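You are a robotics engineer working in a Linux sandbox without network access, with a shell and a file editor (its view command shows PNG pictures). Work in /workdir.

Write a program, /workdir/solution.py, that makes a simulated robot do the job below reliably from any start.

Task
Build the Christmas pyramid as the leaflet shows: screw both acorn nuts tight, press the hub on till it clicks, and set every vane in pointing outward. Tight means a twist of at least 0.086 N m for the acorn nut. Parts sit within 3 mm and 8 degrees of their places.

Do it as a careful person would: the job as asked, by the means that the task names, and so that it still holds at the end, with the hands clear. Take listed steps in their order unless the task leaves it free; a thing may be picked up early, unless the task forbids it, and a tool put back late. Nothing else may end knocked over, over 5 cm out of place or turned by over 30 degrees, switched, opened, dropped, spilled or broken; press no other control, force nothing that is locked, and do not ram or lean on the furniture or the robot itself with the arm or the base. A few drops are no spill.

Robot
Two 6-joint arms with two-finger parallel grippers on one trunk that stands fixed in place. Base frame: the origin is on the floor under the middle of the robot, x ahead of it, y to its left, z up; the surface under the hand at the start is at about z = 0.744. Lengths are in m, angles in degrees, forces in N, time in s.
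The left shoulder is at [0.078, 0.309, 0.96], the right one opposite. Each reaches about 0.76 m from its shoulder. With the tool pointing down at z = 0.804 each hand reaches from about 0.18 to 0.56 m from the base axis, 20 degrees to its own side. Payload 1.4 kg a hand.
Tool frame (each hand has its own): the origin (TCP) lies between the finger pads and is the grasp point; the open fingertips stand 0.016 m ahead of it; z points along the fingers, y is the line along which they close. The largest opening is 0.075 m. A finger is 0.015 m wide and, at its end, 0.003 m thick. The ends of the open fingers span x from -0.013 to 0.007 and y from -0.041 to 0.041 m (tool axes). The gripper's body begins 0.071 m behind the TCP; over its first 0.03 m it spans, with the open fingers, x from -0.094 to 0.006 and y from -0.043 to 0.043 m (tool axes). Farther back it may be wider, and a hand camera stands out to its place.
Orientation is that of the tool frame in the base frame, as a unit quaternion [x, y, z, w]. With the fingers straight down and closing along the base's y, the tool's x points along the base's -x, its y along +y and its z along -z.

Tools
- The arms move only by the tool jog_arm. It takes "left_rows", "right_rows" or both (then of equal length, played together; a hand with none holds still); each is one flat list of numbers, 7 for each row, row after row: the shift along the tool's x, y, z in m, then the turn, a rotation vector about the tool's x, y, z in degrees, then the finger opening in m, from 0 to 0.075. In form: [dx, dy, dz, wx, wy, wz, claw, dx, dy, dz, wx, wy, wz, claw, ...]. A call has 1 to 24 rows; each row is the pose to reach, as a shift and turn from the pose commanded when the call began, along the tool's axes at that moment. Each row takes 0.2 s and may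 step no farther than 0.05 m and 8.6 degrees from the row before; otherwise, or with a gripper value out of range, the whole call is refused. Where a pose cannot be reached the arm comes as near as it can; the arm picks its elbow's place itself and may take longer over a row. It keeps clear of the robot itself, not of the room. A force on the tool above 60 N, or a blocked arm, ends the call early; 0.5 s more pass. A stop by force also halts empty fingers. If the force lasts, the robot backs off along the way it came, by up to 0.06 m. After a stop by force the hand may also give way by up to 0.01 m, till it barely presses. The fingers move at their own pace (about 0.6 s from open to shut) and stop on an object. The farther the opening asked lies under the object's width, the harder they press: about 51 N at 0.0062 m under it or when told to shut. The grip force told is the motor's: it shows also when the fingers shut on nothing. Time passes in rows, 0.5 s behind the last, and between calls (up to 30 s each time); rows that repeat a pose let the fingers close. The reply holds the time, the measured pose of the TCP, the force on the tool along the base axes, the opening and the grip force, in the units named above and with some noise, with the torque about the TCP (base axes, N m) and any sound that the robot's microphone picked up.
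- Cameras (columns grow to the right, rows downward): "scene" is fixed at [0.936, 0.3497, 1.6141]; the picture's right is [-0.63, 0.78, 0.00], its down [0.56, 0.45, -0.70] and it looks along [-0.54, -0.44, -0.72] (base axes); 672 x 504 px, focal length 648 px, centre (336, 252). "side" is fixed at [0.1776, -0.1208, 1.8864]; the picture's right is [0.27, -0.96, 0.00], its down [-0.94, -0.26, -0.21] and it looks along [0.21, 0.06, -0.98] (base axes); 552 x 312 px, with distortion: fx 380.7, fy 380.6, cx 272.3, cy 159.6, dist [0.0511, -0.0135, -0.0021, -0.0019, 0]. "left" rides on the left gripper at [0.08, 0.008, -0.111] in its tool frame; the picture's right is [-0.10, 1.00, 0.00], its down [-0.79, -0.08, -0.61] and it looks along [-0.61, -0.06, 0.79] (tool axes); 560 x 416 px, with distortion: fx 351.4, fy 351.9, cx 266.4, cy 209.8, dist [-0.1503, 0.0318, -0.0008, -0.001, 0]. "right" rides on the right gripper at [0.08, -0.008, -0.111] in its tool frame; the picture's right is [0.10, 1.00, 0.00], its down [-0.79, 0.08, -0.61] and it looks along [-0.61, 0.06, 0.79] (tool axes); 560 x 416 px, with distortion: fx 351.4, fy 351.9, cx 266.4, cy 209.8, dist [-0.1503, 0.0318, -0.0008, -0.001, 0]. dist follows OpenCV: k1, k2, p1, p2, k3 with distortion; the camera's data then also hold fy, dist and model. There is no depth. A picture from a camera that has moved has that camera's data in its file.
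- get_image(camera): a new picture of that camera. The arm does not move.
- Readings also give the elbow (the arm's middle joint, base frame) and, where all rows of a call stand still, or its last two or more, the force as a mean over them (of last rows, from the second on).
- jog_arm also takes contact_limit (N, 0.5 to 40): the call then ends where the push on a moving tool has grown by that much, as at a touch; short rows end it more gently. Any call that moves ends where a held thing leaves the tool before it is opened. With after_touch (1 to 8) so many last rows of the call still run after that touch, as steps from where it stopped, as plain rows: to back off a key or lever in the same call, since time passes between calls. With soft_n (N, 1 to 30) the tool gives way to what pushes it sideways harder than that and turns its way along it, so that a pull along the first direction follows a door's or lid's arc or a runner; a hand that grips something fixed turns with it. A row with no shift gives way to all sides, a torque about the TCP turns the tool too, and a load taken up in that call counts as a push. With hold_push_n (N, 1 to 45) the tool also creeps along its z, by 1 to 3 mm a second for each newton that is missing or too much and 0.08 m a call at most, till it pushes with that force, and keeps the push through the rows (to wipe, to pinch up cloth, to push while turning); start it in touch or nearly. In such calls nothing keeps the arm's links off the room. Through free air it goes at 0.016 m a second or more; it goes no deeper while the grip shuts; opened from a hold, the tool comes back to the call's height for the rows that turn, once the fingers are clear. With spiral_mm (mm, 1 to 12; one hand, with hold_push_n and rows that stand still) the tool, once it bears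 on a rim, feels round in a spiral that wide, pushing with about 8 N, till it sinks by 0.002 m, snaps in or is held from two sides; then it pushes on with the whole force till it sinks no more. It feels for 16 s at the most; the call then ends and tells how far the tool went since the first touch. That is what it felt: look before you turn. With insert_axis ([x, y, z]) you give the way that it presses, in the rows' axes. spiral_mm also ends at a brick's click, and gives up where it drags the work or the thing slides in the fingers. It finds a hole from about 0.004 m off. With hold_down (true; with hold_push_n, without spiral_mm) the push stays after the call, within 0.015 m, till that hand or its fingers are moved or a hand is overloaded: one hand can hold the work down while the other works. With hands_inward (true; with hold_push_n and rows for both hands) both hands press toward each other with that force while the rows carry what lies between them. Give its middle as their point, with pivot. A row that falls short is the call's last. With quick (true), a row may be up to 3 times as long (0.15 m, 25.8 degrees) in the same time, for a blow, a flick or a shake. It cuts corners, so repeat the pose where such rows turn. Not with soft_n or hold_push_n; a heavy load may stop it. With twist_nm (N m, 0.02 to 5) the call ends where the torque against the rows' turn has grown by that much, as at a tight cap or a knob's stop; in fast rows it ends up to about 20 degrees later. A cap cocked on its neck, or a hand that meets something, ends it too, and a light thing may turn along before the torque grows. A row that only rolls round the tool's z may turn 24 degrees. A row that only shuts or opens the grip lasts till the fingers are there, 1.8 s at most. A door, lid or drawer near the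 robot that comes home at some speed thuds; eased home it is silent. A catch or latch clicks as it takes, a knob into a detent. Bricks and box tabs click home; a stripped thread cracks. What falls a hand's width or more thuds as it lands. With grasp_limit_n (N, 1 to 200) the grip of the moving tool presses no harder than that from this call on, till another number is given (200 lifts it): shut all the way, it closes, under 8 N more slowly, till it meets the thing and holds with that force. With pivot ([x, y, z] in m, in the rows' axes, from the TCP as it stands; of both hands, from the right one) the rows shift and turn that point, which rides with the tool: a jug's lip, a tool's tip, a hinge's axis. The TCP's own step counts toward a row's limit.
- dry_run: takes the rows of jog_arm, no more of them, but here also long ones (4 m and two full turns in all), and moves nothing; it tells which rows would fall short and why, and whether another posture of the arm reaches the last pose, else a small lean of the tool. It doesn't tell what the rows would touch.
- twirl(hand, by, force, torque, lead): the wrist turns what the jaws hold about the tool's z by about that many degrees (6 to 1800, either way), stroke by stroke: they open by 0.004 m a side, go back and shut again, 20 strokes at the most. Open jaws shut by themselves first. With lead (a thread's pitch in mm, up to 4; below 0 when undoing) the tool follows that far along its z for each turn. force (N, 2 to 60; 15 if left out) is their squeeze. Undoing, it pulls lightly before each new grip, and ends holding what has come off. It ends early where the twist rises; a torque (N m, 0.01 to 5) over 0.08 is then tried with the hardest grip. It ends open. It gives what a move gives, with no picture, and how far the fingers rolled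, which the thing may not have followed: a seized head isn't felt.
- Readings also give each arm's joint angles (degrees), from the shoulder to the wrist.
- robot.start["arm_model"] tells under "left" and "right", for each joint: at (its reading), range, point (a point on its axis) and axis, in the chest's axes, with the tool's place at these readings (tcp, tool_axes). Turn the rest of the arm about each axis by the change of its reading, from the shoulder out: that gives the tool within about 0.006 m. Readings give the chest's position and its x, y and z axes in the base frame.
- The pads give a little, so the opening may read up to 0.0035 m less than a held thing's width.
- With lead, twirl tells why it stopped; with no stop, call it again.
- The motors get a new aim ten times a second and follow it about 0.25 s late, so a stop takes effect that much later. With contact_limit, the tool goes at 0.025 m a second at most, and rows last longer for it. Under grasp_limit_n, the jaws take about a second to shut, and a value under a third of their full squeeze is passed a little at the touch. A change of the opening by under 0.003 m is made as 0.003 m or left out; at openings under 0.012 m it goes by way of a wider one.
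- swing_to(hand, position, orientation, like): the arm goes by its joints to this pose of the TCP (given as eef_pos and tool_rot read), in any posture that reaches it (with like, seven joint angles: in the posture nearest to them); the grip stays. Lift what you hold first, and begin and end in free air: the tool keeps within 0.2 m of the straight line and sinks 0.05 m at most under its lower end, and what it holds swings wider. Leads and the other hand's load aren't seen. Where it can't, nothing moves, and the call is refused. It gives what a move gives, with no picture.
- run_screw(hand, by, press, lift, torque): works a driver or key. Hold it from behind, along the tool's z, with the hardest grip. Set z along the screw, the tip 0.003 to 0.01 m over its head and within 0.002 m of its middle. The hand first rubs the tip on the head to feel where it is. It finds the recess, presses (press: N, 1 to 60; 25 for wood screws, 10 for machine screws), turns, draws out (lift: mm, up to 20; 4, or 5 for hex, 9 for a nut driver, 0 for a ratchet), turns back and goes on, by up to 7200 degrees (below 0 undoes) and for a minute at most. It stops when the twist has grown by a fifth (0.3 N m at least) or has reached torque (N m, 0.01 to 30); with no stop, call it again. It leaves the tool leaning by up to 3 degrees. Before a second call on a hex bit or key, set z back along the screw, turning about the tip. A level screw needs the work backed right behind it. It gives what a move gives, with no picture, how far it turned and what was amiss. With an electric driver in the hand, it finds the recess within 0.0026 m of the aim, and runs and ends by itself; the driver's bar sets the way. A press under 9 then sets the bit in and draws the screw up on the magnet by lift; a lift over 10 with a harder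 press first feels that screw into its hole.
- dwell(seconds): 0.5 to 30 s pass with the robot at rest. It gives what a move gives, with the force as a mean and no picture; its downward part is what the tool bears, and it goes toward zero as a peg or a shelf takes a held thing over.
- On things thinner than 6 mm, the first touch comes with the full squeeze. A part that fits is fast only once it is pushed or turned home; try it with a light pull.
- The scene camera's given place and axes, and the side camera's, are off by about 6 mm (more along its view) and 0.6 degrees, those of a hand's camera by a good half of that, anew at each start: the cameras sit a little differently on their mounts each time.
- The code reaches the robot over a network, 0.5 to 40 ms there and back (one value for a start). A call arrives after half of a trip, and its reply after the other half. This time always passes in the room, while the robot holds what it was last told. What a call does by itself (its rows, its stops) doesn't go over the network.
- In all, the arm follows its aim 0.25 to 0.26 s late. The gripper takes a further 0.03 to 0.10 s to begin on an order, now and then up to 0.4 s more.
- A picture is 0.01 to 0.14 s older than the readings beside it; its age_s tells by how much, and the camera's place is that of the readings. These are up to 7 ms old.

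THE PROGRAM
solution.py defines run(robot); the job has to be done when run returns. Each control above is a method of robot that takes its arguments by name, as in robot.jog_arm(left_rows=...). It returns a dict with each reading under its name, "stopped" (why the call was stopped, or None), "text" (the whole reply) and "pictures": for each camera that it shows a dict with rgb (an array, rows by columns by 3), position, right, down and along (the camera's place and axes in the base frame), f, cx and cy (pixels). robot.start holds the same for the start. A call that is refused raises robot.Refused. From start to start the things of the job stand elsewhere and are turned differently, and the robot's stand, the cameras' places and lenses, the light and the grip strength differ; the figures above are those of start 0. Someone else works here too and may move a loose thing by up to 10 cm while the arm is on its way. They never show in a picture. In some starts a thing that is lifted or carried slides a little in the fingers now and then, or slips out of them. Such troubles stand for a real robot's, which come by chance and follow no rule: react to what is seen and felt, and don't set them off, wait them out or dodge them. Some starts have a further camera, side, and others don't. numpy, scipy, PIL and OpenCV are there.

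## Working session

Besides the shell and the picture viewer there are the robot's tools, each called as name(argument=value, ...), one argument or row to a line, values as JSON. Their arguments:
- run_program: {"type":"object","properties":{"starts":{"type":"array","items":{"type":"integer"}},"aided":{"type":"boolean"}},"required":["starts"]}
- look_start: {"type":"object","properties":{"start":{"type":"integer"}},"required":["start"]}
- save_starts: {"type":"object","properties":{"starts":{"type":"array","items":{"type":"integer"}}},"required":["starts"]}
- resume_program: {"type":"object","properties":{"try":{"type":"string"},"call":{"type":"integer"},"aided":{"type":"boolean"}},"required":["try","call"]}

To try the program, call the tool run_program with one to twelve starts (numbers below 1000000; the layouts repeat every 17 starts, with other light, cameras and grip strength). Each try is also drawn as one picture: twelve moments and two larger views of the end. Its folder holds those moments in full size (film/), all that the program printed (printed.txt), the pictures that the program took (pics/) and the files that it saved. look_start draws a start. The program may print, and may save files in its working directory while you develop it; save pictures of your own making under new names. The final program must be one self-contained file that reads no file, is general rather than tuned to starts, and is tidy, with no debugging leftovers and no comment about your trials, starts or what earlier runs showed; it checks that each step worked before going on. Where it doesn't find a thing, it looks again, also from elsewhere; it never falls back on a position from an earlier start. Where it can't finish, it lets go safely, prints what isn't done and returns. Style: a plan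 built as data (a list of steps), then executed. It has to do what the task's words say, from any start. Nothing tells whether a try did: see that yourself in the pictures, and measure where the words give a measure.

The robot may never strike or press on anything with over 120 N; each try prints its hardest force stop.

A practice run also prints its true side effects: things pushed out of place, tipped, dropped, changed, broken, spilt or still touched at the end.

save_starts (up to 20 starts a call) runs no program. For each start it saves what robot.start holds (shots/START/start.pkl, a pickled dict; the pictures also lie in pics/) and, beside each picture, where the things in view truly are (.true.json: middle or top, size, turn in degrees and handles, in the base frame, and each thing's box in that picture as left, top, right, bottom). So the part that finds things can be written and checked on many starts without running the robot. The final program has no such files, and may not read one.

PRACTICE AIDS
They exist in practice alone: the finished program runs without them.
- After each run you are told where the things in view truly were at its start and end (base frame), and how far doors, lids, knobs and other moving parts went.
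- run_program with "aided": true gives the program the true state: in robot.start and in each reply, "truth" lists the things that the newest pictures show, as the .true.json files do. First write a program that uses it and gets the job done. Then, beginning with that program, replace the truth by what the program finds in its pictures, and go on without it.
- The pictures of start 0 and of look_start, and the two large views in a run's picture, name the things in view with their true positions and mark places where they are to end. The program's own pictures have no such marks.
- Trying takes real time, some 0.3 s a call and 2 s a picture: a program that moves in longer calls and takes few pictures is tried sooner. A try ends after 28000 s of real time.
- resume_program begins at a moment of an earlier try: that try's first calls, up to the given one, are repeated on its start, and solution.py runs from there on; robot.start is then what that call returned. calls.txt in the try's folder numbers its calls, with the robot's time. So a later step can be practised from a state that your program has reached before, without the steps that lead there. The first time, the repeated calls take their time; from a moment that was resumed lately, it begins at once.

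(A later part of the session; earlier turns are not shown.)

```bash
cd /workdir && wc -l src/*.py && cat src/60_hand.py
```

```text
   126 src/10_math.py
   192 src/20_shapes.py
    88 src/30_arm.py
   334 src/40_vision.py
    89 src/50_parts.py
   111 src/55_kinds.py
   293 src/60_hand.py
   164 src/65_bench.py
   243 src/70_plan.py
   296 src/80_find.py
   349 src/85_handle.py
   306 src/90_job.py
  2591 total


# ---------------------------------------------------------------------------
# A hand: its shape, where it truly is, and how to move it through friction.
# ---------------------------------------------------------------------------

OPEN = 0.075
DOWN = np.diag([-1.0, 1, -1])
PAD = np.array([-1, 0, 9]) * MM
# Sections through a finger: z, x of its front and back edges, y of its inner and outer faces.
FINGER = np.array([(14, 6.6, -4.6, -0.7, 2.4), (-12.2, 7.2, -29.2, 0.25, 6.6), (-50, 7.5, -66, 2.45, 22)])


def finger_shape(side):
    sections = FINGER * [1, 1, 1, side, side]
    solids = [Convex([(x, y, s[0]) for s in sections[k:k + 2] for x in s[1:3] for y in s[3:]]) for k in (0, 1)]
    carriage = box((-94, 7.5), (side * 2, side * 23), (-68, -50))
    lines = [Line(sections[:, [1, 4, 0]]), Line(np.vstack([sections[0, [1, 3, 0]], sections[:2, [2, 3, 0]]]))]
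    return Shape([], lines, solids + [carriage])


def finger_balls():
    """Balls (x, y, z, radius) that fill the finger on the side of positive y."""
    balls = []
    for z in (14, 10.5, 6, 1, -5, -11, -18, -26, -36, -48, -58):
        front, back, inner, outer = (np.interp(-z, -FINGER[:, 0], FINGER[:, k]) for k in range(1, 5))
        inner, back = max(inner, 0), back - 2 if z > -40 else -94
        radius = (outer - inner) / 2 + 0.6
        count = int(np.ceil((front - back - 2 * radius) / (1.2 * radius + 1.5))) + 1
        balls += [(x, inner + radius, z, radius) for x in np.linspace(back + radius, front - radius, count)]
    return np.array(balls) * MM


FINGER_SHAPES = {side: finger_shape(side) for side in (-1, 1)}
FINGER_BALLS = finger_balls()
PALM_SHAPE = Shape([box((-94, 6), (-46, 46), (-86, -53)), Turned([(31, -200), (31, -86)], (-44, 0))])
BOOM_SHAPE = Shape([box((-20, 75), (-13, 13), (-132, -112)), box((72, 103), (-21, 21), (-136, -104))])
PALM_BALLS = np.array([(x, y, -69, 20) for x in (-80, -56, -32, -8) for y in (-29, -10, 10, 29)]
                      + [(-44, 0, z, 35) for z in (-105, -135)] + [(x, 0, -122, 16) for x in (-5, 12, 29, 46, 63)]
                      + [(87, 0, -120, 28)]) * MM
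# The shelf that the arms stand on, with its front edges, and the mast.
TRUNK_SHAPE = Shape([], [Line([(160, -350, z), (160, 350, z)]) for z in (793, 858)],
                    [box((-130, 160), (-442, 442), (793, 858)), Turned([(45, 860), (35, 1700)], (-40, 0))])
# Radii of the foot, the upper arm, the elbow, the forearm, the wrist and its motor.
LINK_RADII = (50, 45, 44, 38, 46, 42)


def gripper_balls(width):
    finger = FINGER_BALLS + [0, width / 2, 0, 0]
    return np.vstack([PALM_BALLS, finger, finger * [1, -1, 1, 1]])


class Trouble(Exception):
    """A step did not work out."""


class Hand:
    """One arm with its gripper and camera.

    The readings miss the truth by degrees, so a Kalman filter learns from every picture: the joints'
    offsets and sag, the place of the foot, the camera's seat, and a local rest that fades with travel.
    """

    OFFSET, SAG, FOOT, MOUNT, REST = (slice(k, k + 6) for k in range(0, 30, 6))
    PLAY = np.array([0.19, 0.04, 0.01, 0.03, 0.06, 0.04]) * DEG
    LOADED_PLAY = np.array([0, 0, 0, 0.1, 0.08, 0.1]) * DEG
    LEVERS = np.array([0.45, 0.4, 0.35, 0.22, 0.2, 0.13])
    STIFFNESS = np.array([80, 80, 80, 10, 10, 10])
    REST_COV = spread(0.9, 0.2)
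    UNSURE_PLAY = np.array([0.06, 0.03, 0.02, 0.05, 0.06, 0.12]) * DEG

    def __init__(self, robot, side):
        start = robot.start
        self.robot, self.side, self.arm = robot, side, Arm(start, side)
        self.state = np.zeros(30)
        self.state[self.SAG] = np.array([0, 1.3, 0.3, 5.5, 6.5, 0]) * DEG
        self.cov = block_diag(np.diag(np.array([0, 0.6, 0.5, 3, 1.5, 2.5]) * DEG) ** 2,
                              np.diag(np.array([0, 1, 1, 2.5, 4, 0]) * DEG) ** 2,
                              spread(15, (0.7, 0.8, 1.2)), spread(3.2, 0.35), self.REST_COV)
        self.joints, self.slack, self.clicked = self.arm.read(start), np.zeros(6), False
        self.drag = np.c_[np.zeros(6), [0.22, 0.25, 0.3, 0.28, 0.32, 0.28]] * DEG
        self.drag_cov = np.tile(np.diag([0.12, 0.15]) ** 2 * DEG ** 2, (6, 1, 1))
        self.command, self.adrift, self.seen_at = self.arm.forward(self.joints), True, self.joints
        self.mount = inverse(self.command) @ camera_pose(start["pictures"][side])
        self.opening, self.held, self.partner, self.finger_looks = OPEN, None, None, 0
        self.camera = Node(np.eye(4))
        self.tool = Node(np.eye(4), parent=self.camera)
        lengths = norm(np.diff(self.arm.skeleton(self.joints), axis=0)) / MM
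        self.links = [Shape([Turned([(0.6 * r, -r), (r, -0.4 * r), (r, length + 0.4 * r), (0.6 * r, length + r)])])
                      for r, length in zip(LINK_RADII, lengths)]
        self.note(start)
        self.berth = pose(DOWN, self.arm.foot * [1, 1.35, 1] + [0.21, 0, 0.08])
        self.parked_nodes = self.nodes(self.solve(self.berth)[0])

    # What the hand knows of itself.

    def note(self, reply):
        joints = self.arm.read(reply)
        self.pass_through(joints)
        self.reply, self.width = reply, reply[self.side + "_gripper_width"]
        self.clicked |= re.search("heard.*(snap|click)", reply.get("text", "")) is not None
        self.force, self.torque = (np.array(reply[self.side + key]) for key in ("_ft_force", "_wrist_torque"))
        self.update_nodes()

    def update_nodes(self):
        self.pose = self.tool_at(self.joints)
        self.camera.local, self.tool.local = self.pose @ self.eye, inverse(self.eye)

    def pass_through(self, joints):
        self.slack = np.clip(self.slack - (joints - self.joints), -self.PLAY, self.PLAY)
        self.joints = joints

    def overhang(self, joints):
        """The lever of the hand's weight about each joint."""
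        frames = self.arm.frames(joints)
        weight = apply(frames[5] @ self.arm.tool, [-0.04, 0, -0.11])
        levers = [weight - apply(frame, point) for frame, point in zip(frames, self.arm.points)]
        axes = [frame[..., :3, :3] @ axis for frame, axis in zip(frames, self.arm.axes)]
        return np.stack([r[..., 0] * a[..., 1] - r[..., 1] * a[..., 0] for r, a in zip(levers, axes)], axis=-1)

    def true_joints(self, joints):
        overhang = self.overhang(joints)
        sag = self.state[self.SAG] * overhang + self.LOADED_PLAY * np.tanh(overhang / 0.003)
        return joints + self.slack + self.state[self.OFFSET] + sag

    @property
    def stand(self):
        return nudged(shift(self.arm.foot), self.state[self.FOOT]) @ shift(-self.arm.foot)

    def tool_at(self, joints):
        return nudged(self.stand @ self.arm.forward(self.true_joints(joints)), self.state[self.REST])

    @property
    def eye(self):
        """The camera's pose in the tool frame."""
        return nudged(self.mount, self.state[self.MOUNT])

    def solve(self, tools, rounds=3):
        """Joint readings that truly put the tool at these poses, and the room left to the limits."""
        joints, room = self.arm.solve(inverse(self.stand) @ tools)
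        for _ in range(rounds):
            joints, room = self.arm.solve(self.arm.forward(joints) @ inverse(self.tool_at(joints)) @ tools)
        return joints, room

    def nodes(self, joints):
        """The hand as solids: two fingers, palm, camera boom, then the links."""
        tool = self.tool_at(joints)
        nodes = [Node(tool @ shift(side * self.width / 2 * Y), shape=FINGER_SHAPES[side]) for side in (-1, 1)]
        nodes += [Node(tool, shape=PALM_SHAPE), Node(tool, shape=BOOM_SHAPE)]
        points = apply(self.stand, self.arm.skeleton(self.true_joints(joints)))
        nodes += [Node(pose(tilt_onto(Z, b - a), a), shape=link) for a, b, link in zip(points, points[1:], self.links)]
        for node in nodes:
            node.margin = 1.5 * MM
        return nodes

    def balls(self, joints, width):
        """Balls that fill palm, fingers and arm in a stack of postures: centres, radii and gaps to its own links."""
        local = gripper_balls(width)
        points = apply(self.stand, self.arm.skeleton(self.true_joints(joints)))
        centres, radii = [apply(self.tool_at(joints), local[:, :3])], [local[:, 3]]
        for link, count in ((1, 8), (3, 8), (4, 3), (5, 3)):
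            share = np.linspace(0, 1, count)[:, None]
            centres.append(points[:, link, None] * (1 - share) + points[:, link + 1, None] * share)
            radii.append(np.full(count, LINK_RADII[link] * MM))
        links = np.concatenate([points[:, :1] - 0.04 * Z, points[:, :1], centres[1], centres[2][:, :-2]], axis=1)
        own = norm(centres[0][:, :len(PALM_BALLS), None] - links[:, None]).min(axis=2) - PALM_BALLS[:, 3] - 0.035
        return np.concatenate(centres, axis=1), np.concatenate(radii), own

    def loosen(self, doubt=0):
        """Frees the camera's node for a fit, as far as its pose is unsure. Gives that pose's slope by the state."""
        tool, eye = self.pose, self.camera.position
        carried = lever(eye - tool[:3, 3])
        by_joint = carried @ self.arm.jacobian(self.true_joints(self.joints))
        slope = np.hstack([by_joint, by_joint * self.overhang(self.joints), lever(eye - self.arm.foot),
                           block_diag(tool[:3, :3], tool[:3, :3]), carried])
        self.cov[self.REST, self.REST] += doubt
        self.camera.cov = slope @ self.cov @ slope.T
        return slope

    def forget(self):
        """Lets what was learnt of the last posture fade with the way gone since."""
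        way = self.joints - self.seen_at
        keep = np.ones(30)
        keep[self.REST] = np.exp(-norm(way) / 0.6 - 0.01)
        self.state, self.cov, self.seen_at = self.state * keep, self.cov * np.outer(keep, keep), self.joints
        play = self.arm.jacobian(self.joints) * self.UNSURE_PLAY * min(norm(way) / DEG, 1)
        self.cov[self.REST, self.REST] += (1 - keep[-1] ** 2) * self.REST_COV + play @ play.T
        self.update_nodes()

    def learn(self, slope, twist, cov):
        """Takes over what a fit made of slope @ state: its change and its new covariance."""
        before = slope @ self.cov @ slope.T
        gain = np.linalg.solve(before, slope @ self.cov).T
        self.state = self.state + gain @ twist
        self.cov = self.cov - gain @ (before - cov) @ gain.T
        self.cov = (self.cov + self.cov.T) / 2
        self.update_nodes()

    # Moving.

    def friction(self, joints):
        """How far each joint trails its command."""
        return self.drag[:, 1] + np.abs(self.overhang(joints)) * [0, 0.8, 0.2, 0.5, 0, 0] * DEG

    def learn_drag(self, lead, miss):
        """A Kalman filter for each joint's standing error and friction, from where a free move ended."""
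        slopes = np.c_[np.ones(6), lead]
        self.drag_cov += np.diag([0.025, 0.012]) ** 2 * DEG ** 2
        along = np.einsum("jab,jb->ja", self.drag_cov, slopes) * (np.abs(lead) > 0.9)[:, None]
        gains = along / (np.sum(along * slopes, axis=1) + (0.22 * DEG) ** 2)[:, None]
        self.drag += gains * np.clip(miss, -0.8 * DEG, 0.8 * DEG)[:, None]
        self.drag_cov -= gains[:, :, None] * along[:, None]

    def send(self, commands, **options):
        """Plays joint commands as rows. Tells whether they ran to their end."""
        tools = [self.command]
        for tool in self.arm.forward(np.array(commands)):
            step = difference(tool, tools[-1])
            count = int(max(norm(step[:3]) / 0.048, norm(step[3:]) / (8.4 * DEG))) + 1
            tools += list(nudged(tools[-1], np.linspace(0, step, count + 1)[1:]))
        for first in range(1, len(tools), 24):
            steps = inverse(self.command) @ tools[first:first + 24]
            shifts, turns = np.round(steps[:, :3, 3], 4), np.round(rotvec(steps[:, :3, :3]) / DEG, 2)
            rows = np.c_[shifts, turns, np.full(len(steps), self.opening)]
            reply = self.robot.jog_arm(**{self.side + "_rows": rows.ravel().tolist()}, **options)
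            self.command = self.command @ pose(rot(turns[-1] * DEG), shifts[-1])
            done = not reply["stopped"] and "out of reach" not in reply["text"]
            if not done:
                self.command = self.arm.forward(self.arm.read(reply))
                self.adrift = self.partner.adrift = True
                break
        self.note(reply)
        if self.held is not None and ("left the tool" in reply["text"] or self.width < 1.5 * MM):
            part, self.held = self.held, None
            part.fix_to(None)
            raise Trouble(f"the {part.name} slipped out of the fingers")
        return done

    def anchor(self):
        """Rows count from the last command, which any stop leaves unknown. A swing on the spot sets it anew."""
        if self.adrift:
            tool, like = self.arm.forward(self.joints), list(self.reply[self.side + "_joint angles"])
            position, turn = np.round(tool[:3, 3], 4), np.round(Rotation.from_matrix(tool[:3, :3]).as_quat(), 4)
            with contextlib.suppress(self.robot.Refused):
                self.note(self.robot.swing_to(hand=self.side, position=position.tolist(), orientation=turn.tolist(),
                                              like=like))
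                self.command, self.adrift = pose(Rotation.from_quat(turn).as_matrix(), position), False

    def strain(self, joints, force, torque=(0, 0, 0)):
        """How far the joints' commands must lead for the pads to exert a force and a torque."""
        torque = torque + np.cross(self.tool_at(joints)[:3, :3] @ PAD, force)
        return self.arm.jacobian(self.true_joints(joints)).T @ np.r_[force, torque] / self.STIFFNESS

    def resting(self, joints):
        """The command that just holds a posture."""
        return joints + self.drag[:, 0] + (0 if self.held is None else self.strain(joints, self.held.kind.weight * Z))

    def follow(self, path, free=False, **options):
        """Runs through postures, a row each, with every joint led by as much as it trails."""
        lead, commands = np.zeros(6), []
        for joints in path:
            lead = np.clip(lead + (joints - self.joints) / (0.1 * DEG), -1, 1)
            commands.append(self.resting(joints) + lead * self.friction(joints))
            self.pass_through(joints)
        done = self.send(commands, **options)
        if done and free:
            miss = path[-1] - self.joints
            self.adrift |= np.abs(miss).max() > 2 * DEG or norm(self.arm.jacobian(self.joints)[:3] @ miss) > 4 * MM
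            if not self.adrift:
                self.learn_drag(lead, miss)
        return done

    def press(self, force, torque=(0, 0, 0), rows=3):
        """Leans on what the hand touches."""
        strain = self.strain(self.joints, force, torque)
        return self.send([self.resting(self.joints) + strain * min((k + 1) / rows, 1) for k in range(rows + 2)])

    def line(self, start, goal, step):
        """Postures along the straight way between two tool poses, and the room they leave to the limits."""
        way = difference(goal, start)
        count = int(max(norm(way[:3]), norm(way[3:]) * 0.12) / step) + 1
        return self.solve(nudged(start, np.linspace(0, way, count + 1)[1:]))

    def glide(self, *goals, step=4 * MM, **options):
        """Moves along straight lines, as far as the arm reaches."""
        self.anchor()
        paths, rooms = zip(*(self.line(a, b, step) for a, b in zip((self.pose,) + goals, goals)))
        path = np.vstack(paths)[np.minimum.accumulate(np.concatenate(rooms)) > DEG]
        return len(path) > 0 and self.follow(path, **options)

    def jaws(self, opening, squeeze=None):
        self.opening = float(np.clip(opening, 0, OPEN))
        return self.send([self.resting(self.joints)] * (3 if squeeze is None else 7), **({"grasp_limit_n": squeeze} if squeeze else {}))
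```

```bash
cd /workdir && cat src/65_bench.py
```

```text
# ---------------------------------------------------------------------------
# The bench: what stands where, kept up to date from the hands' cameras.
# ---------------------------------------------------------------------------

class Bench:
    def __init__(self, robot):
        self.robot = robot
        self.hands = [Hand(robot, side) for side in HANDS]
        self.hands[0].partner, self.hands[1].partner = self.hands[::-1]
        self.kit = Node(np.eye(4))
        self.tray = Node(np.eye(4), parent=self.kit, shape=tray_shape(), name="tray")
        self.base = Node(np.eye(4), parent=self.kit, shape=base_shape(), name="base")
        leaflet = Convex([(x, y, z) for y in (-230, 230) for x, z in ((215, -12), (330, 290), (400, -12))])
        self.leaflet = Node(np.eye(4), parent=self.kit, shape=Shape([leaflet]), name="leaflet")
        table = box((-235, 600), (-900, 700), (-100, -BOARD_THICKNESS))
        self.table = Node(np.eye(4), parent=self.kit, shape=Shape([table]), name="table")
        self.trunk = Node(at(12, 0, 4), shape=TRUNK_SHAPE, name="trunk")
        packed = [("beam", [BEAM_REST]), *HOLDERS.items()]
        self.parts = [Part(name, at(*place), self.kit) for name, places in packed for place in places]

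    @property
    def things(self):
        return [self.tray, self.base, self.leaflet, self.trunk] + self.parts

    def loose(self, name):
        return [part for part in self.parts if part.name == name and part.seat is None]

    def built(self, name):
        return [self.base] if name == "base" else [part for part in self.parts if part.name == name and part.seat]

    def missing(self, name):
        return KINDS[name].count - sum(part.name == name for part in self.parts)

    def floor(self, points):
        """The height of the table, the board or the base under points."""
        x, y, _ = np.moveaxis(apply(inverse(self.kit.pose), points), -1, 0) / MM
        on_board = (x > BOARD_X[0]) & (x < BOARD_X[1]) & (y > BOARD_Y[0]) & (y < BOARD_Y[1])
        on_base = norm((points - self.base.position)[..., :2]) < BASE_RADIUS * MM
        return self.kit.position[2] + np.where(on_base, PLATE_TOP, np.where(on_board, 0, -BOARD_THICKNESS)) * MM

    def downhill(self, point, radius):
        """The way down a step of the floor that lies within radius of the point, if there is one."""
        ways = spin(np.arange(36) * np.pi / 18)[:, :3, 0]
        slope = self.floor(point + radius * ways) @ ways
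        return -unit(slope) if norm(slope) > MM else None

    def landed(self, shape, where):
        """The pose, raised or lowered till the shape touches the floor."""
        corners = apply(where, np.vstack([shape.corners * [share, share, 1] for share in (1, 0.6, 0.2)]))
        return shift(np.max(self.floor(corners) - corners[:, 2]) * Z) @ where

    def robot_nodes(self, looking=None):
        """What of the robot may stand in a camera's way."""
        return [node for hand in self.hands for node in hand.nodes(hand.joints)
                if hand is not looking or node.shape is not BOOM_SHAPE]

    def jolt(self):
        """The base stands loose on the board, and any touch may have shifted it."""
        self.base.cov = spread((2.5, 2.5, 0), (0, 0, 1.5))

    def look(self, hand):
        """Takes a picture with a hand, and finds in it where the hand and the base are."""
        view = View(self.robot.get_image(camera=hand.side)["pictures"][hand.side], None)
        hand.forget()
        if hand.finger_looks < 3 and hand.held is None:
            self.find_fingers(hand, view)
        view.hand, view.camera, view.blockers = hand, hand.camera, self.robot_nodes(hand)
        located = self.locate(hand, view)
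        view.camera, view.blockers = Node(hand.camera.pose), self.robot_nodes(hand)
        for part in self.parts if located else ():
            if part.sure and not part.seat and norm(part.middle - view.camera.position) < 0.35:
                part.sure = self.still_there(part, [view], 0.42)
        return view

    def looks(self, hands):
        """A view from each of these hands, all in keeping with the base as the last one finds it."""
        views = []
        for hand in hands:
            views.append(self.look(hand))
            views[-1].camera.fix_to(self.base)
        return views

    def locate(self, hand, view):
        """Fits a hand's camera and the base to what stands fast on the board. Tells whether that worked."""
        marks = [self.tray, self.base] + [p for p in self.parts if p.sure and p.parent in (self.kit, self.base)]
        slope, before, known, fits = hand.loosen(), hand.camera.pose, self.base.cov, []
        unsure = np.sqrt(np.trace(hand.camera.cov[3:, 3:])) * view.focal[0] > 8
        for slide in (0.3, 10):
            self.base.cov = known + spread((slide, slide, 0), (0, 0, slide / 2))
            fit = Fit([view], marks, [hand.camera, self.base], self.things)
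            if unsure or slide > 1:
                fit.search(400, 16)
            fit.search(60, 5).refine()
            support, count = fit.support(self.base)
            fits.append((fit.evidence / (1 + 0.1 * len(fits)) - 5 * len(fits), fit, fit.state))
            fit.undo()
            if support > 0.55 or count < 60:
                break
        _, fit, state = max(fits, key=lambda entry: entry[0])
        self.base.cov, view.quality = known, fit.quality
        if fit.quality < 0.42 or fit.count < 25:
            return False
        fit.place(state)
        hand.learn(slope, difference(hand.camera.pose, before), fit.covariance(hand.camera))
        self.base.cov = fit.covariance(self.base)
        return True

    @staticmethod
    def find_fingers(hand, view):
        """The fingers in the picture tell how the camera sits on the hand."""
        view.camera = Node(hand.eye, hand.cov[hand.MOUNT, hand.MOUNT])
        fingers = [Node(shift(side * hand.width / 2 * Y), shape=FINGER_SHAPES[side]) for side in (-1, 1)]
        fit = Fit([view], fingers, [view.camera], fingers).search(60, 8).refine()
        if fit.quality > 0.55:
            hand.learn(np.eye(30)[hand.MOUNT], difference(view.camera.pose, hand.eye), fit.covariance(view.camera))
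            hand.finger_looks += 1

    def measure(self, part, views, cov, tries=40):
        """Fits a part that may have moved by cov (in its parent's axes)."""
        part.cov = cov
        return Fit(views, [part], [part], self.things).search(tries, 6).refine()

    def still_there(self, part, views, least):
        """Whether the views leave a part where it is thought to be, as they do if they show little of it."""
        before, cov = part.local, part.cov
        fit = self.measure(part, views, spread(2, 2), tries=16)
        hidden = fit.count < max(20, 0.2 * sum(outline.whole for outline in fit.outlines))
        there = hidden or (fit.quality > least and (part.seat is None or part.sits_in(part.seat)))
        part.local, part.cov = before, cov
        return there

    def follow(self, part, views):
        """Fits a built part anew, with what stands in it, and with the hand that took the last view.

        The carousel and the hub may have spun, and up by the hub a hand sees little else to tell its place by.
        """
        if part not in self.parts or not views:
            return
        hand, found = views[-1].hand, []
        riders = [other for other in self.parts if other.parent is part and other.name not in ROTOR]
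        span = 0 if part.name not in ROTOR else 360 if riders else 360 / part.kind.folds
        free, views[-1].camera = [hand.camera, part] + riders, hand.camera
        slope = hand.loosen(spread(2.5, 0.3) if part.name == "hub" else 0)
        for each in free[1:]:
            each.build_in(each.seat)
        unspun, home = Fit(views, [], free, []), part.local
        for angle in sorted(wrapped(np.radians(np.arange(0, max(span, 1), 15)), max(span, 1) * DEG), key=abs):
            unspun.undo()
            part.local = home @ spin(angle)
            if found and hand.held and any(norm(rider.position - hand.held.position) < 9 * MM for rider in riders):
                continue
            fit = Fit(views, free[1:], free, self.things).search(30, 8).refine()
            found.append((fit.evidence - min(abs(angle) / DEG / 3, 20), fit))
            supports = [support for support, count in map(fit.support, riders) if count > 20]
            if supports and min(supports) > 0.48 and fit.quality > 0.58:
                break
        _, fit = max(found, key=lambda entry: entry[0])
        unspun.undo()
        if fit.evidence > 3:
            fit.place(fit.state)
            hand.learn(slope, difference(hand.camera.pose, fit.priors[0]), fit.covariance(hand.camera))
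        views[-1].camera = Node(hand.camera.pose)
```

```bash
cd /workdir && cat src/85_handle.py
```

```text
# ---------------------------------------------------------------------------
# Taking parts up, setting them in and putting them down.
# ---------------------------------------------------------------------------

# A way to hold a part: the hand, the grip, and the tool's pose in the part's frame.
Hold = namedtuple("Hold", "hand grip tool")
HOVER, LIFT, SHOVE, SHUT = 12 * MM, 28 * MM, 25 * MM, 4 * MM


def any_turn(costs, turns):
    """Hold costs if the part may be turned about its axis in so many ways (0: in all)."""
    count = costs.shape[-2]
    return np.min([np.roll(costs, k, axis=-2) for k in range(0, count, count // turns if turns else 1)], axis=0)


def fingertips_at(point):
    """Tool poses, turned and leaning in many ways, that have the lowest corner of the shut fingers at a point."""
    turns = spin(np.radians(np.arange(0, 360, 15)))[:, None] @ pose(rot(np.outer(np.arange(-49, 50, 7) * DEG, Y)) @ DOWN)
    turns = turns.reshape(-1, 4, 4)
    tips = np.where(turns[:, 2, :1] < 0, [FINGER[0, 1], 0, 15], [FINGER[0, 2], 0, 15]) * MM
    return shift(point) @ turns @ shift(-tips)


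class Handler:
    def __init__(self, bench, planner):
        self.bench, self.planner = bench, planner
        self.hold, self.origin, self.watchers = None, None, []

    # Choosing holds. Costs come by hand, pose, grip, yaw and lean.

    def costs(self, part, wheres, rise=LIFT, wanted=(True, True)):
        return np.array([self.planner.hold_costs(hand, part, wheres, rise, chosen)
                         for hand, chosen in zip(self.bench.hands, wanted)])

    def skewed(self, part):
        """The part's pose, and those that the pads may give it as they close."""
        centre, plugged = at(*part.kind.grips[0].point), part.name in HOLDERS and part.tilt < 10 * DEG
        skews = [tilted(skew) for skew in ((0, 0), *(() if plugged else part.kind.skews))]
        return part.pose @ centre @ skews @ inverse(centre)

    def start_costs(self, part, wanted=(True, True)):
        costs = self.costs(part, self.skewed(part), LIFT, wanted)
        costs[:, 1:] += 0.8
        return costs + part.tried

    def seat_costs(self, part, wheres):
        """Costs of setting the part in, which are higher where the hand's camera does not see its foot."""
        feet = inverse(holds_on(part.kind)[0] @ self.bench.hands[0].eye)[..., :3, 3]
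        costs = self.costs(part, wheres, part.kind.depth * MM + HOVER) + (angle_between(feet, Z) > 28 * DEG)
        return any_turn(costs, part.kind.turns)

    def cheapest(self, part, costs):
        """The hold with the least cost, and the number of its pose."""
        hand, where, grip, yaw, lean = np.unravel_index(np.argmin(costs), costs.shape)
        return Hold(self.bench.hands[hand], part.kind.grips[grip], holds_on(part.kind)[0][grip, yaw, lean]), where

    def free_spots(self, part):
        """Level places with room for a part: near it, between the arms and before each of them."""
        bench, reach = self.bench, part.shape.radius + 8 * MM
        places = apply(bench.kit.pose, grid((-0.16, 0.12), (-0.15, 0.54), 0.015)).reshape(-1, 3)
        places[:, 2] = bench.floor(places)
        rings = bench.floor(places[:, None] + reach * spin(np.arange(12) * np.pi / 6)[:, :3, 0])
        places = places[(np.ptp(rings, axis=1) < MM) & (places[:, 2] < bench.kit.position[2] + MM)]
        crowd = np.vstack([apply(other.pose, other.dots) for other in bench.parts if other is not part]
                          + [apply(bench.kit.pose, np.array(RACK_PEGS + STAND_HOLES + BATTEN_ENDS) * MM)])
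        room = norm((places[:, None] - crowd)[..., :2]).min(axis=1) - reach
        places, room, spots = places[room > 8 * MM], room[room > 8 * MM], []
        feet = [hand.arm.foot for hand in bench.hands]
        nearest = min(feet, key=lambda foot: norm(foot - part.position))
        for anchor in [part.position, np.mean(feet, axis=0) + 0.2 * X, nearest + 0.42 * X] + [foot + 0.3 * X for foot in feet]:
            if len(places):
                spots.append(places[np.argmin(norm((places - anchor)[:, :2]) - 2 * np.minimum(room, 0.05))])
                apart = norm(places - spots[-1]) > 0.05
                places, room = places[apart], room[apart]
        return spots

    def resting_places(self, part):
        """Poses in which the part can be let go, and for each the number of the one in which it comes to rest."""
        bench, kind, yaws = self.bench, part.kind, spin(np.radians(np.arange(0, 360, 30)))
        wheres = [bench.kit.pose @ at(*place) for place in HOLDERS.get(part.name, ())]
        wheres = [hole for hole in wheres if all(norm(other.position - hole[:3, 3]) > 20 * MM for other in bench.parts)]
        turns, tipped = [] if wheres else list(yaws if kind.turns else yaws[:1]), []
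        if part.tilt > 10 * DEG:
            turns += [yaw @ tilted(rest) for rest in kind.rests[:kind.stops] for yaw in yaws]
            tipped = list(yaws @ tilted(kind.settle)) if kind.settle else []
        for x, y, _ in STAND_HOLES:
            nest = bench.kit.pose @ at(x, y, STAND_TOP + kind.patch.radius - 0.5)
            if all(norm(other.position - nest[:3, 3]) > 30 * MM for other in bench.parts):
                wheres += [nest @ yaw @ tilted((0, tilt)) @ inverse(at(*kind.patch.point))
                           for tilt in kind.nests for yaw in yaws]
        rests = list(range(len(wheres)))
        for spot in self.free_spots(part):
            rests += list(len(wheres) + np.r_[np.arange(len(turns)), np.arange(len(tipped)) * bool(kind.turns)])
            wheres += [bench.landed(part.shape, shift(spot) @ turn @ shift(-part.shape.centre)) for turn in turns + tipped]
        return np.array(wheres), rests

    def stopover(self, part, ends):
        """The hold and the pose to put the part down in that begin the best way to the seat, if there is one."""
        wheres, rests = self.resting_places(part)
        if not rests:
            raise Trouble(f"there is no room to put the {part.name} down")
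        kind, slants = part.kind, (wheres[:, None, None, None] @ holds_on(part.kind)[0])[..., 2, 1]
        steady = (np.abs(slants) < 0.01) | (part.name == "vane")
        unturned = self.costs(part, wheres, wanted=(steady, steady))
        there, onward = unturned if kind.turns == 1 else any_turn(unturned, 0), ends
        for _ in range(3):
            stops = there + 1.5 + (there + onward).min(axis=(0, 2, 3, 4), keepdims=True)[:, rests]
            onward = np.minimum(ends, stops.min(axis=1, keepdims=True))
        costs = self.start_costs(part).min(axis=1, keepdims=True) + stops
        if costs.min() == np.inf:
            return None, None
        hand, index, grip, yaw, lean = np.unravel_index(np.argmin(costs), costs.shape)
        turn = kind.yaws[np.argmin(unturned[hand, index, grip, :, lean])] - kind.yaws[yaw] if kind.turns > 1 else 0
        return self.cheapest(part, costs)[0], wheres[index] @ spin(turn * DEG)

    def shove(self, part):
        """Pushes a part that cannot be gripped where it lies a little way, to where there is more room."""
        bench, planner, options = self.bench, self.planner, []
        dots, corners = apply(part.pose, part.dots), apply(part.pose, part.shape.corners) - part.middle
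        others = [thing for thing in bench.things if thing is not part]
        for way in spin(np.arange(12) * np.pi / 6)[:, :3, 0]:
            if way @ bench.kit.pose[:3, 0] < 0 and apply(inverse(bench.kit.pose), part.middle)[0] < -140 * MM:
                continue
            track = dots + 3 * MM * Z + np.linspace(0.3, 1, 4)[:, None, None] * SHOVE * way
            onward = self.costs(part, [bench.landed(part.shape, shift(SHOVE * way) @ part.pose)]).min()
            if onward == np.inf or planner.gaps_to(others, track, 0.0).min() < 0:
                continue
            point = part.middle + way * (np.min(corners @ way) - 7 * MM)
            point[2] = max(point[2] - 3 * MM, bench.floor(point) + 3 * MM)
            tools, stroke = fingertips_at(point), shift((SHOVE + 3 * MM) * way)
            for hand in bench.hands:
                costs = planner.costs(hand, tools, SHUT)
                for stage in (shift(LIFT * Z), stroke):
                    costs[costs < np.inf] += planner.costs(hand, stage @ tools[costs < np.inf], SHUT, part)
                options.append((onward + costs.min() / 3, hand, tools[np.argmin(costs)], stroke))
        cost, hand, tool, stroke = min(options, key=lambda option: option[0], default=[np.inf] * 4)
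        part.sure = False
        if cost == np.inf:
            raise Trouble(f"the {part.name} cannot be taken where it lies")
        hand.opening = SHUT
        planner.go(hand, shift(LIFT * Z) @ tool)
        bench.look(hand)
        hand.glide(shift(LIFT * Z) @ tool, tool, stroke @ tool, shift(LIFT * Z) @ stroke @ tool, step=3 * MM)
        part.come_loose()
        part.local = stroke @ part.local

    # Gripping and letting go.

    def reach_for(self, part, hold):
        """Brings the open fingers before a part, and gives the view from there, as a list."""
        hold.hand.opening = hold.grip.opening * MM
        self.planner.go(hold.hand, part.pose @ hold.tool @ at(0, 0, -hold.grip.back))
        return [self.bench.look(hold.hand)]

    def close_on(self, part, hold, squeeze):
        hand, tool = hold.hand, part.pose @ hold.tool
        self.hold, self.origin, self.watchers = hold, part.pose, [hand]
        hand.glide(tool @ at(0, 0, -hold.grip.back), tool @ at(0, 0, -6), free=True)
        hand.glide(tool, step=2 * MM)
        self.squeeze(part, squeeze)

    def squeeze(self, part, force):
        hand, grip, _ = self.hold
        hand.jaws(0, force)
        if abs(hand.width / MM - grip.width + 1) > 2.2 + 0.06 * grip.width:
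            if part.seat is None or part.kind.twist:
                part.come_loose()
            raise Trouble(f"the {part.name} is not between the fingers")

    def pick(self, part, hold, trust):
        """Lifts a loose part. The more trust there is in its place, the poorer its outline may match."""
        hand, before, cov = hold.hand, part.local, part.cov
        wanted = [(each is hand) & np.all(holds_on(part.kind)[0] == hold.tool, axis=(-2, -1)) for each in self.bench.hands]
        skewed = self.skewed(part)[self.cheapest(part, self.start_costs(part, wanted))[1]]
        part.tried = part.tried + 1.5 * maximum_filter(np.array(wanted), (1, 9, 99, 3))[:, None]
        across, hold = hold.tool[:3, 1], hold._replace(tool=inverse(part.pose) @ skewed @ hold.tool)
        views = self.reach_for(part, hold)
        fit = self.bench.measure(part, views, cov + spread((2.5, 2.5, 0.3), (0.2, 0.2, 2 * bool(part.kind.folds))))
        if fit.count < 15:
            part.local = before
        elif fit.quality < 0.5 - trust:
            part.local, part.cov, part.sure = before, cov, False
            raise Trouble(f"the {part.name} is not where it was")
        self.close_on(part, hold, part.kind.squeeze)
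        part.fix_to(hand.tool)
        hand.held, part.sure = part, False
        centre = apply(part.local, np.array(hold.grip.point) * MM)
        squared = pose(tilt_onto(part.local[:3, :3] @ across, Y), centre * [1, 0, 1])
        part.local = squared @ shift(-centre) @ part.local
        hand.glide(shift(LIFT * Z) @ hand.pose)

    def let_go(self):
        (hand, grip, _), self.hold = self.hold, None
        if hand.held is not None:
            hand.held.fix_to(None)
            hand.held = None
        hand.jaws(grip.opening * MM)
        hand.glide(hand.pose @ at(0, 0, -grip.back), step=6 * MM)
        self.bench.jolt()

    # Carrying and setting in.

    def carry(self, wheres, rise):
        """Brings the held part above the handiest of these poses. Gives that pose's number."""
        hand, grip, _ = self.hold
        part, count = hand.held, hand.held.kind.turns or 48
        wheres = np.array(wheres)[:, None] @ spin(2 * np.pi * np.arange(count) / count)
        tools = wheres.reshape(-1, 4, 4) @ inverse(part.local)
        above = shift(rise * Z) @ tools
        seated = self.planner.costs(hand, tools, grip.opening * MM, least=-2.5 * MM)
        costs = seated + 8 * tools[:, 2, 1] ** 2 + 0.3 * norm(difference(above, hand.pose)[:, 3:])
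        for stage in (above, tools @ at(0, 0, -grip.back)):
            alive = costs < np.inf
            costs[alive] += self.planner.costs(hand, stage[alive], grip.opening * MM, least=-2.5 * MM)
        for turned in range(1, int(part.kind.twist / 360 * count) + 1):
            costs += np.minimum(np.roll(seated.reshape(-1, count), turned, axis=1).ravel(), 5) / 8
        if costs.min() == np.inf:
            raise Trouble(f"the {part.name} cannot be set down as it is held")
        self.planner.go(hand, above[np.argmin(costs)])
        return np.argmin(costs) // count

    def watch(self, tool):
        """Has the other hand look on from the side, for a hand's own camera is a poor judge of distance."""
        hand, grip, _ = self.hold
        helper, self.watchers = hand.partner, [hand]
        vantage = self.planner.vantage(hand, np.array([tool, tool @ at(0, 0, -grip.back)]))
        if vantage is not None:
            helper.opening, self.watchers = OPEN, [helper, hand]
            with contextlib.suppress(Trouble):
                self.planner.travel(helper, vantage)

    def work_alone(self):
        self.watchers = [self.hold.hand]
        self.planner.park(self.hold.hand.partner)

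    def sight(self, host):
        """Finds where the host is, and how the held part sits in the fingers, where it may have slid."""
        part, views, found = self.hold.hand.held, self.bench.looks(self.watchers), []
        before, carried = part.local, lever(part.local[:3, 3] - PAD)
        if part.kind.turns > 1:
            # From so far off, a tenon tells less of its turn than is known already.
            about = np.r_[0, 0, 0, part.local[:3, 2]]
            carried = (np.eye(6) - np.outer(about, about)) @ carried
        self.bench.follow(host, views)
        for cov, tries in ((spread((1.5, 0.5, 1.5), (1.5, 3, 1)), 40), (spread((5, 0.8, 5), (3, 14, 4)), 200)):
            part.local = before
            fit = self.bench.measure(part, views, carried @ cov @ carried.T, tries)
            found.append((fit.evidence - 0.03 * len(found) * fit.count, part.local))
        _, part.local = max(found + [(0, before)], key=lambda entry: entry[0])

    def poise(self, tool):
        """Comes down to a pose, again and again, till the held part is well in line."""
        hand = self.hold.hand
        for attempt in range(7):
            hand.glide(shift(4 * MM * Z) @ tool, tool, step=2 * MM, free=True)
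            miss = hand.held.position - (tool @ hand.held.local)[:3, 3]
            if norm(miss[:2]) < (0.5 + 0.1 * attempt) * MM:
                break

    def lower(self, tool, twists):
        """Lowers the held part bit by bit. Tells whether it got down.

        Where it catches, the hand feels round, and then again after each of these twists about the part's axis.
        """
        hand, part, depth = self.hold.hand, self.hold.hand.held, self.hold.hand.held.kind.depth
        heights = np.linspace(depth - 4.5, -2, int(depth / 6) + 1) if depth > 8 else [-2]
        home, circle = tool @ part.local, np.vstack([spin(np.arange(9) * np.pi / 4)[:, :3, 0], np.zeros(3)])
        self.bench.jolt()
        for height in np.array(heights) * MM:
            feels = [(1.2 * MM, 0), (2.4 * MM, 0)] + [(1.2 * MM, twist) for twist in twists]
            hand.glide(shift(height * Z) @ tool, step=1.5 * MM)
            while hand.pose[2, 3] - tool[2, 3] > max(height, 0) + 2.5 * MM:
                if not feels:
                    return False
                radius, twist = feels.pop(0)
                part.local = part.local @ spin(twist)
                tool = home @ inverse(part.local)
                hand.glide(*shift(radius * circle + height * Z) @ tool, step=1.5 * MM)
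        hand.press(-part.kind.push * Z)
        return True

    def insert(self, seats):
        """Sets the held part into one of these seats, and keeps hold of it."""
        hand, part, kind = self.hold.hand, self.hold.hand.held, self.hold.hand.held.kind
        rise, seat, misses = kind.depth * MM + HOVER, None, 0
        for _ in range(8):
            if seat is None:
                seat = seats[self.carry([seat.pose for seat in seats], rise)]
                self.watch(part.home(seat) @ inverse(part.local))
            self.sight(seat.parent)
            tool = part.home(seat) @ inverse(part.local)
            way = difference(shift(rise * Z) @ tool, hand.pose)
            room = hand.line(shift(rise * Z) @ tool, tool, 4 * MM)[1].min()
            if norm(way[:3]) > 8 * MM or norm(way[3:]) > 10 * DEG or room < 2 * DEG:
                seat = None
                continue
            # A tenon that misses may be turned: each try sweeps on from the last but one, left and right by turns.
            sweep = (-1) ** misses * 15 * DEG if kind.turns > 1 and misses else 0
            tool = shift(RANDOM.normal(size=3) * [1, 1, 0] * min(0.2 * misses, 1) * MM) @ tool
            self.poise(shift((kind.depth + 4.5) * MM * Z) @ tool)
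            if self.lower(tool, [sweep / 3] * 3 if sweep else []) or misses > 2:
                self.sight(seat.parent)
                if part.sits_in(seat, min(0.5 + 0.1 * misses, 0.8) * min(kind.depth, 8)):
                    return seat
            if "other arm" in hand.reply["text"]:
                self.work_alone()
            hand.glide(pose(hand.pose[:3, :3], tool[:3, 3] + rise * Z), step=3 * MM)
            if sweep:
                part.local, seat = part.local @ spin(-misses * sweep), None
            misses += 1
        raise Trouble(f"the {part.name} does not go in")

    def put_down(self, where):
        hand, part, kit = self.hold.hand, self.hold.hand.held, self.bench.kit
        place = Node(inverse(kit.pose) @ where, parent=kit)
        if part.name in HOLDERS and where[2, 2] > 0.99:
            self.insert([place])
            part.sure = True
        else:
            self.carry([where], LIFT)
            self.watchers = [hand]
            self.sight(kit)
            tool = part.home(place) @ inverse(part.local)
            hand.glide(shift(16 * MM * Z) @ tool, shift(-MM * Z) @ tool, step=2.5 * MM)
        self.let_go()
        part.local, part.cov = part.home(place), spread(1, 1)

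    def give_back(self):
        """Frees the fingers. What they hold goes back where it came from: by sight, or else the way it came."""
        if self.hold and self.hold.hand.held:
            with contextlib.suppress(Trouble):
                self.put_down(self.origin)
        if self.hold and self.hold.hand.held:
            tool = self.origin @ self.hold.tool
            self.planner.go(self.hold.hand, shift(LIFT * Z) @ tool)
            self.hold.hand.glide(shift(2 * MM * Z) @ tool, step=2.5 * MM)
        if self.hold:
            self.let_go()

    def wind(self, angle, torque):
        """Turns the held part on its seat, as far toward this angle as the hand is free."""
        hand, grip, _ = self.hold
        self.work_alone()
        tools = swung(hand.pose, hand.held.position, np.linspace(0, angle, int(abs(angle) / (5 * DEG)) + 2)[1:])
        free = np.maximum.accumulate(self.planner.costs(hand, tools, grip.opening * MM, least=-2.5 * MM)) < np.inf
        if free.any():
            hand.follow(hand.solve(tools[free])[0], twist_nm=torque)
```

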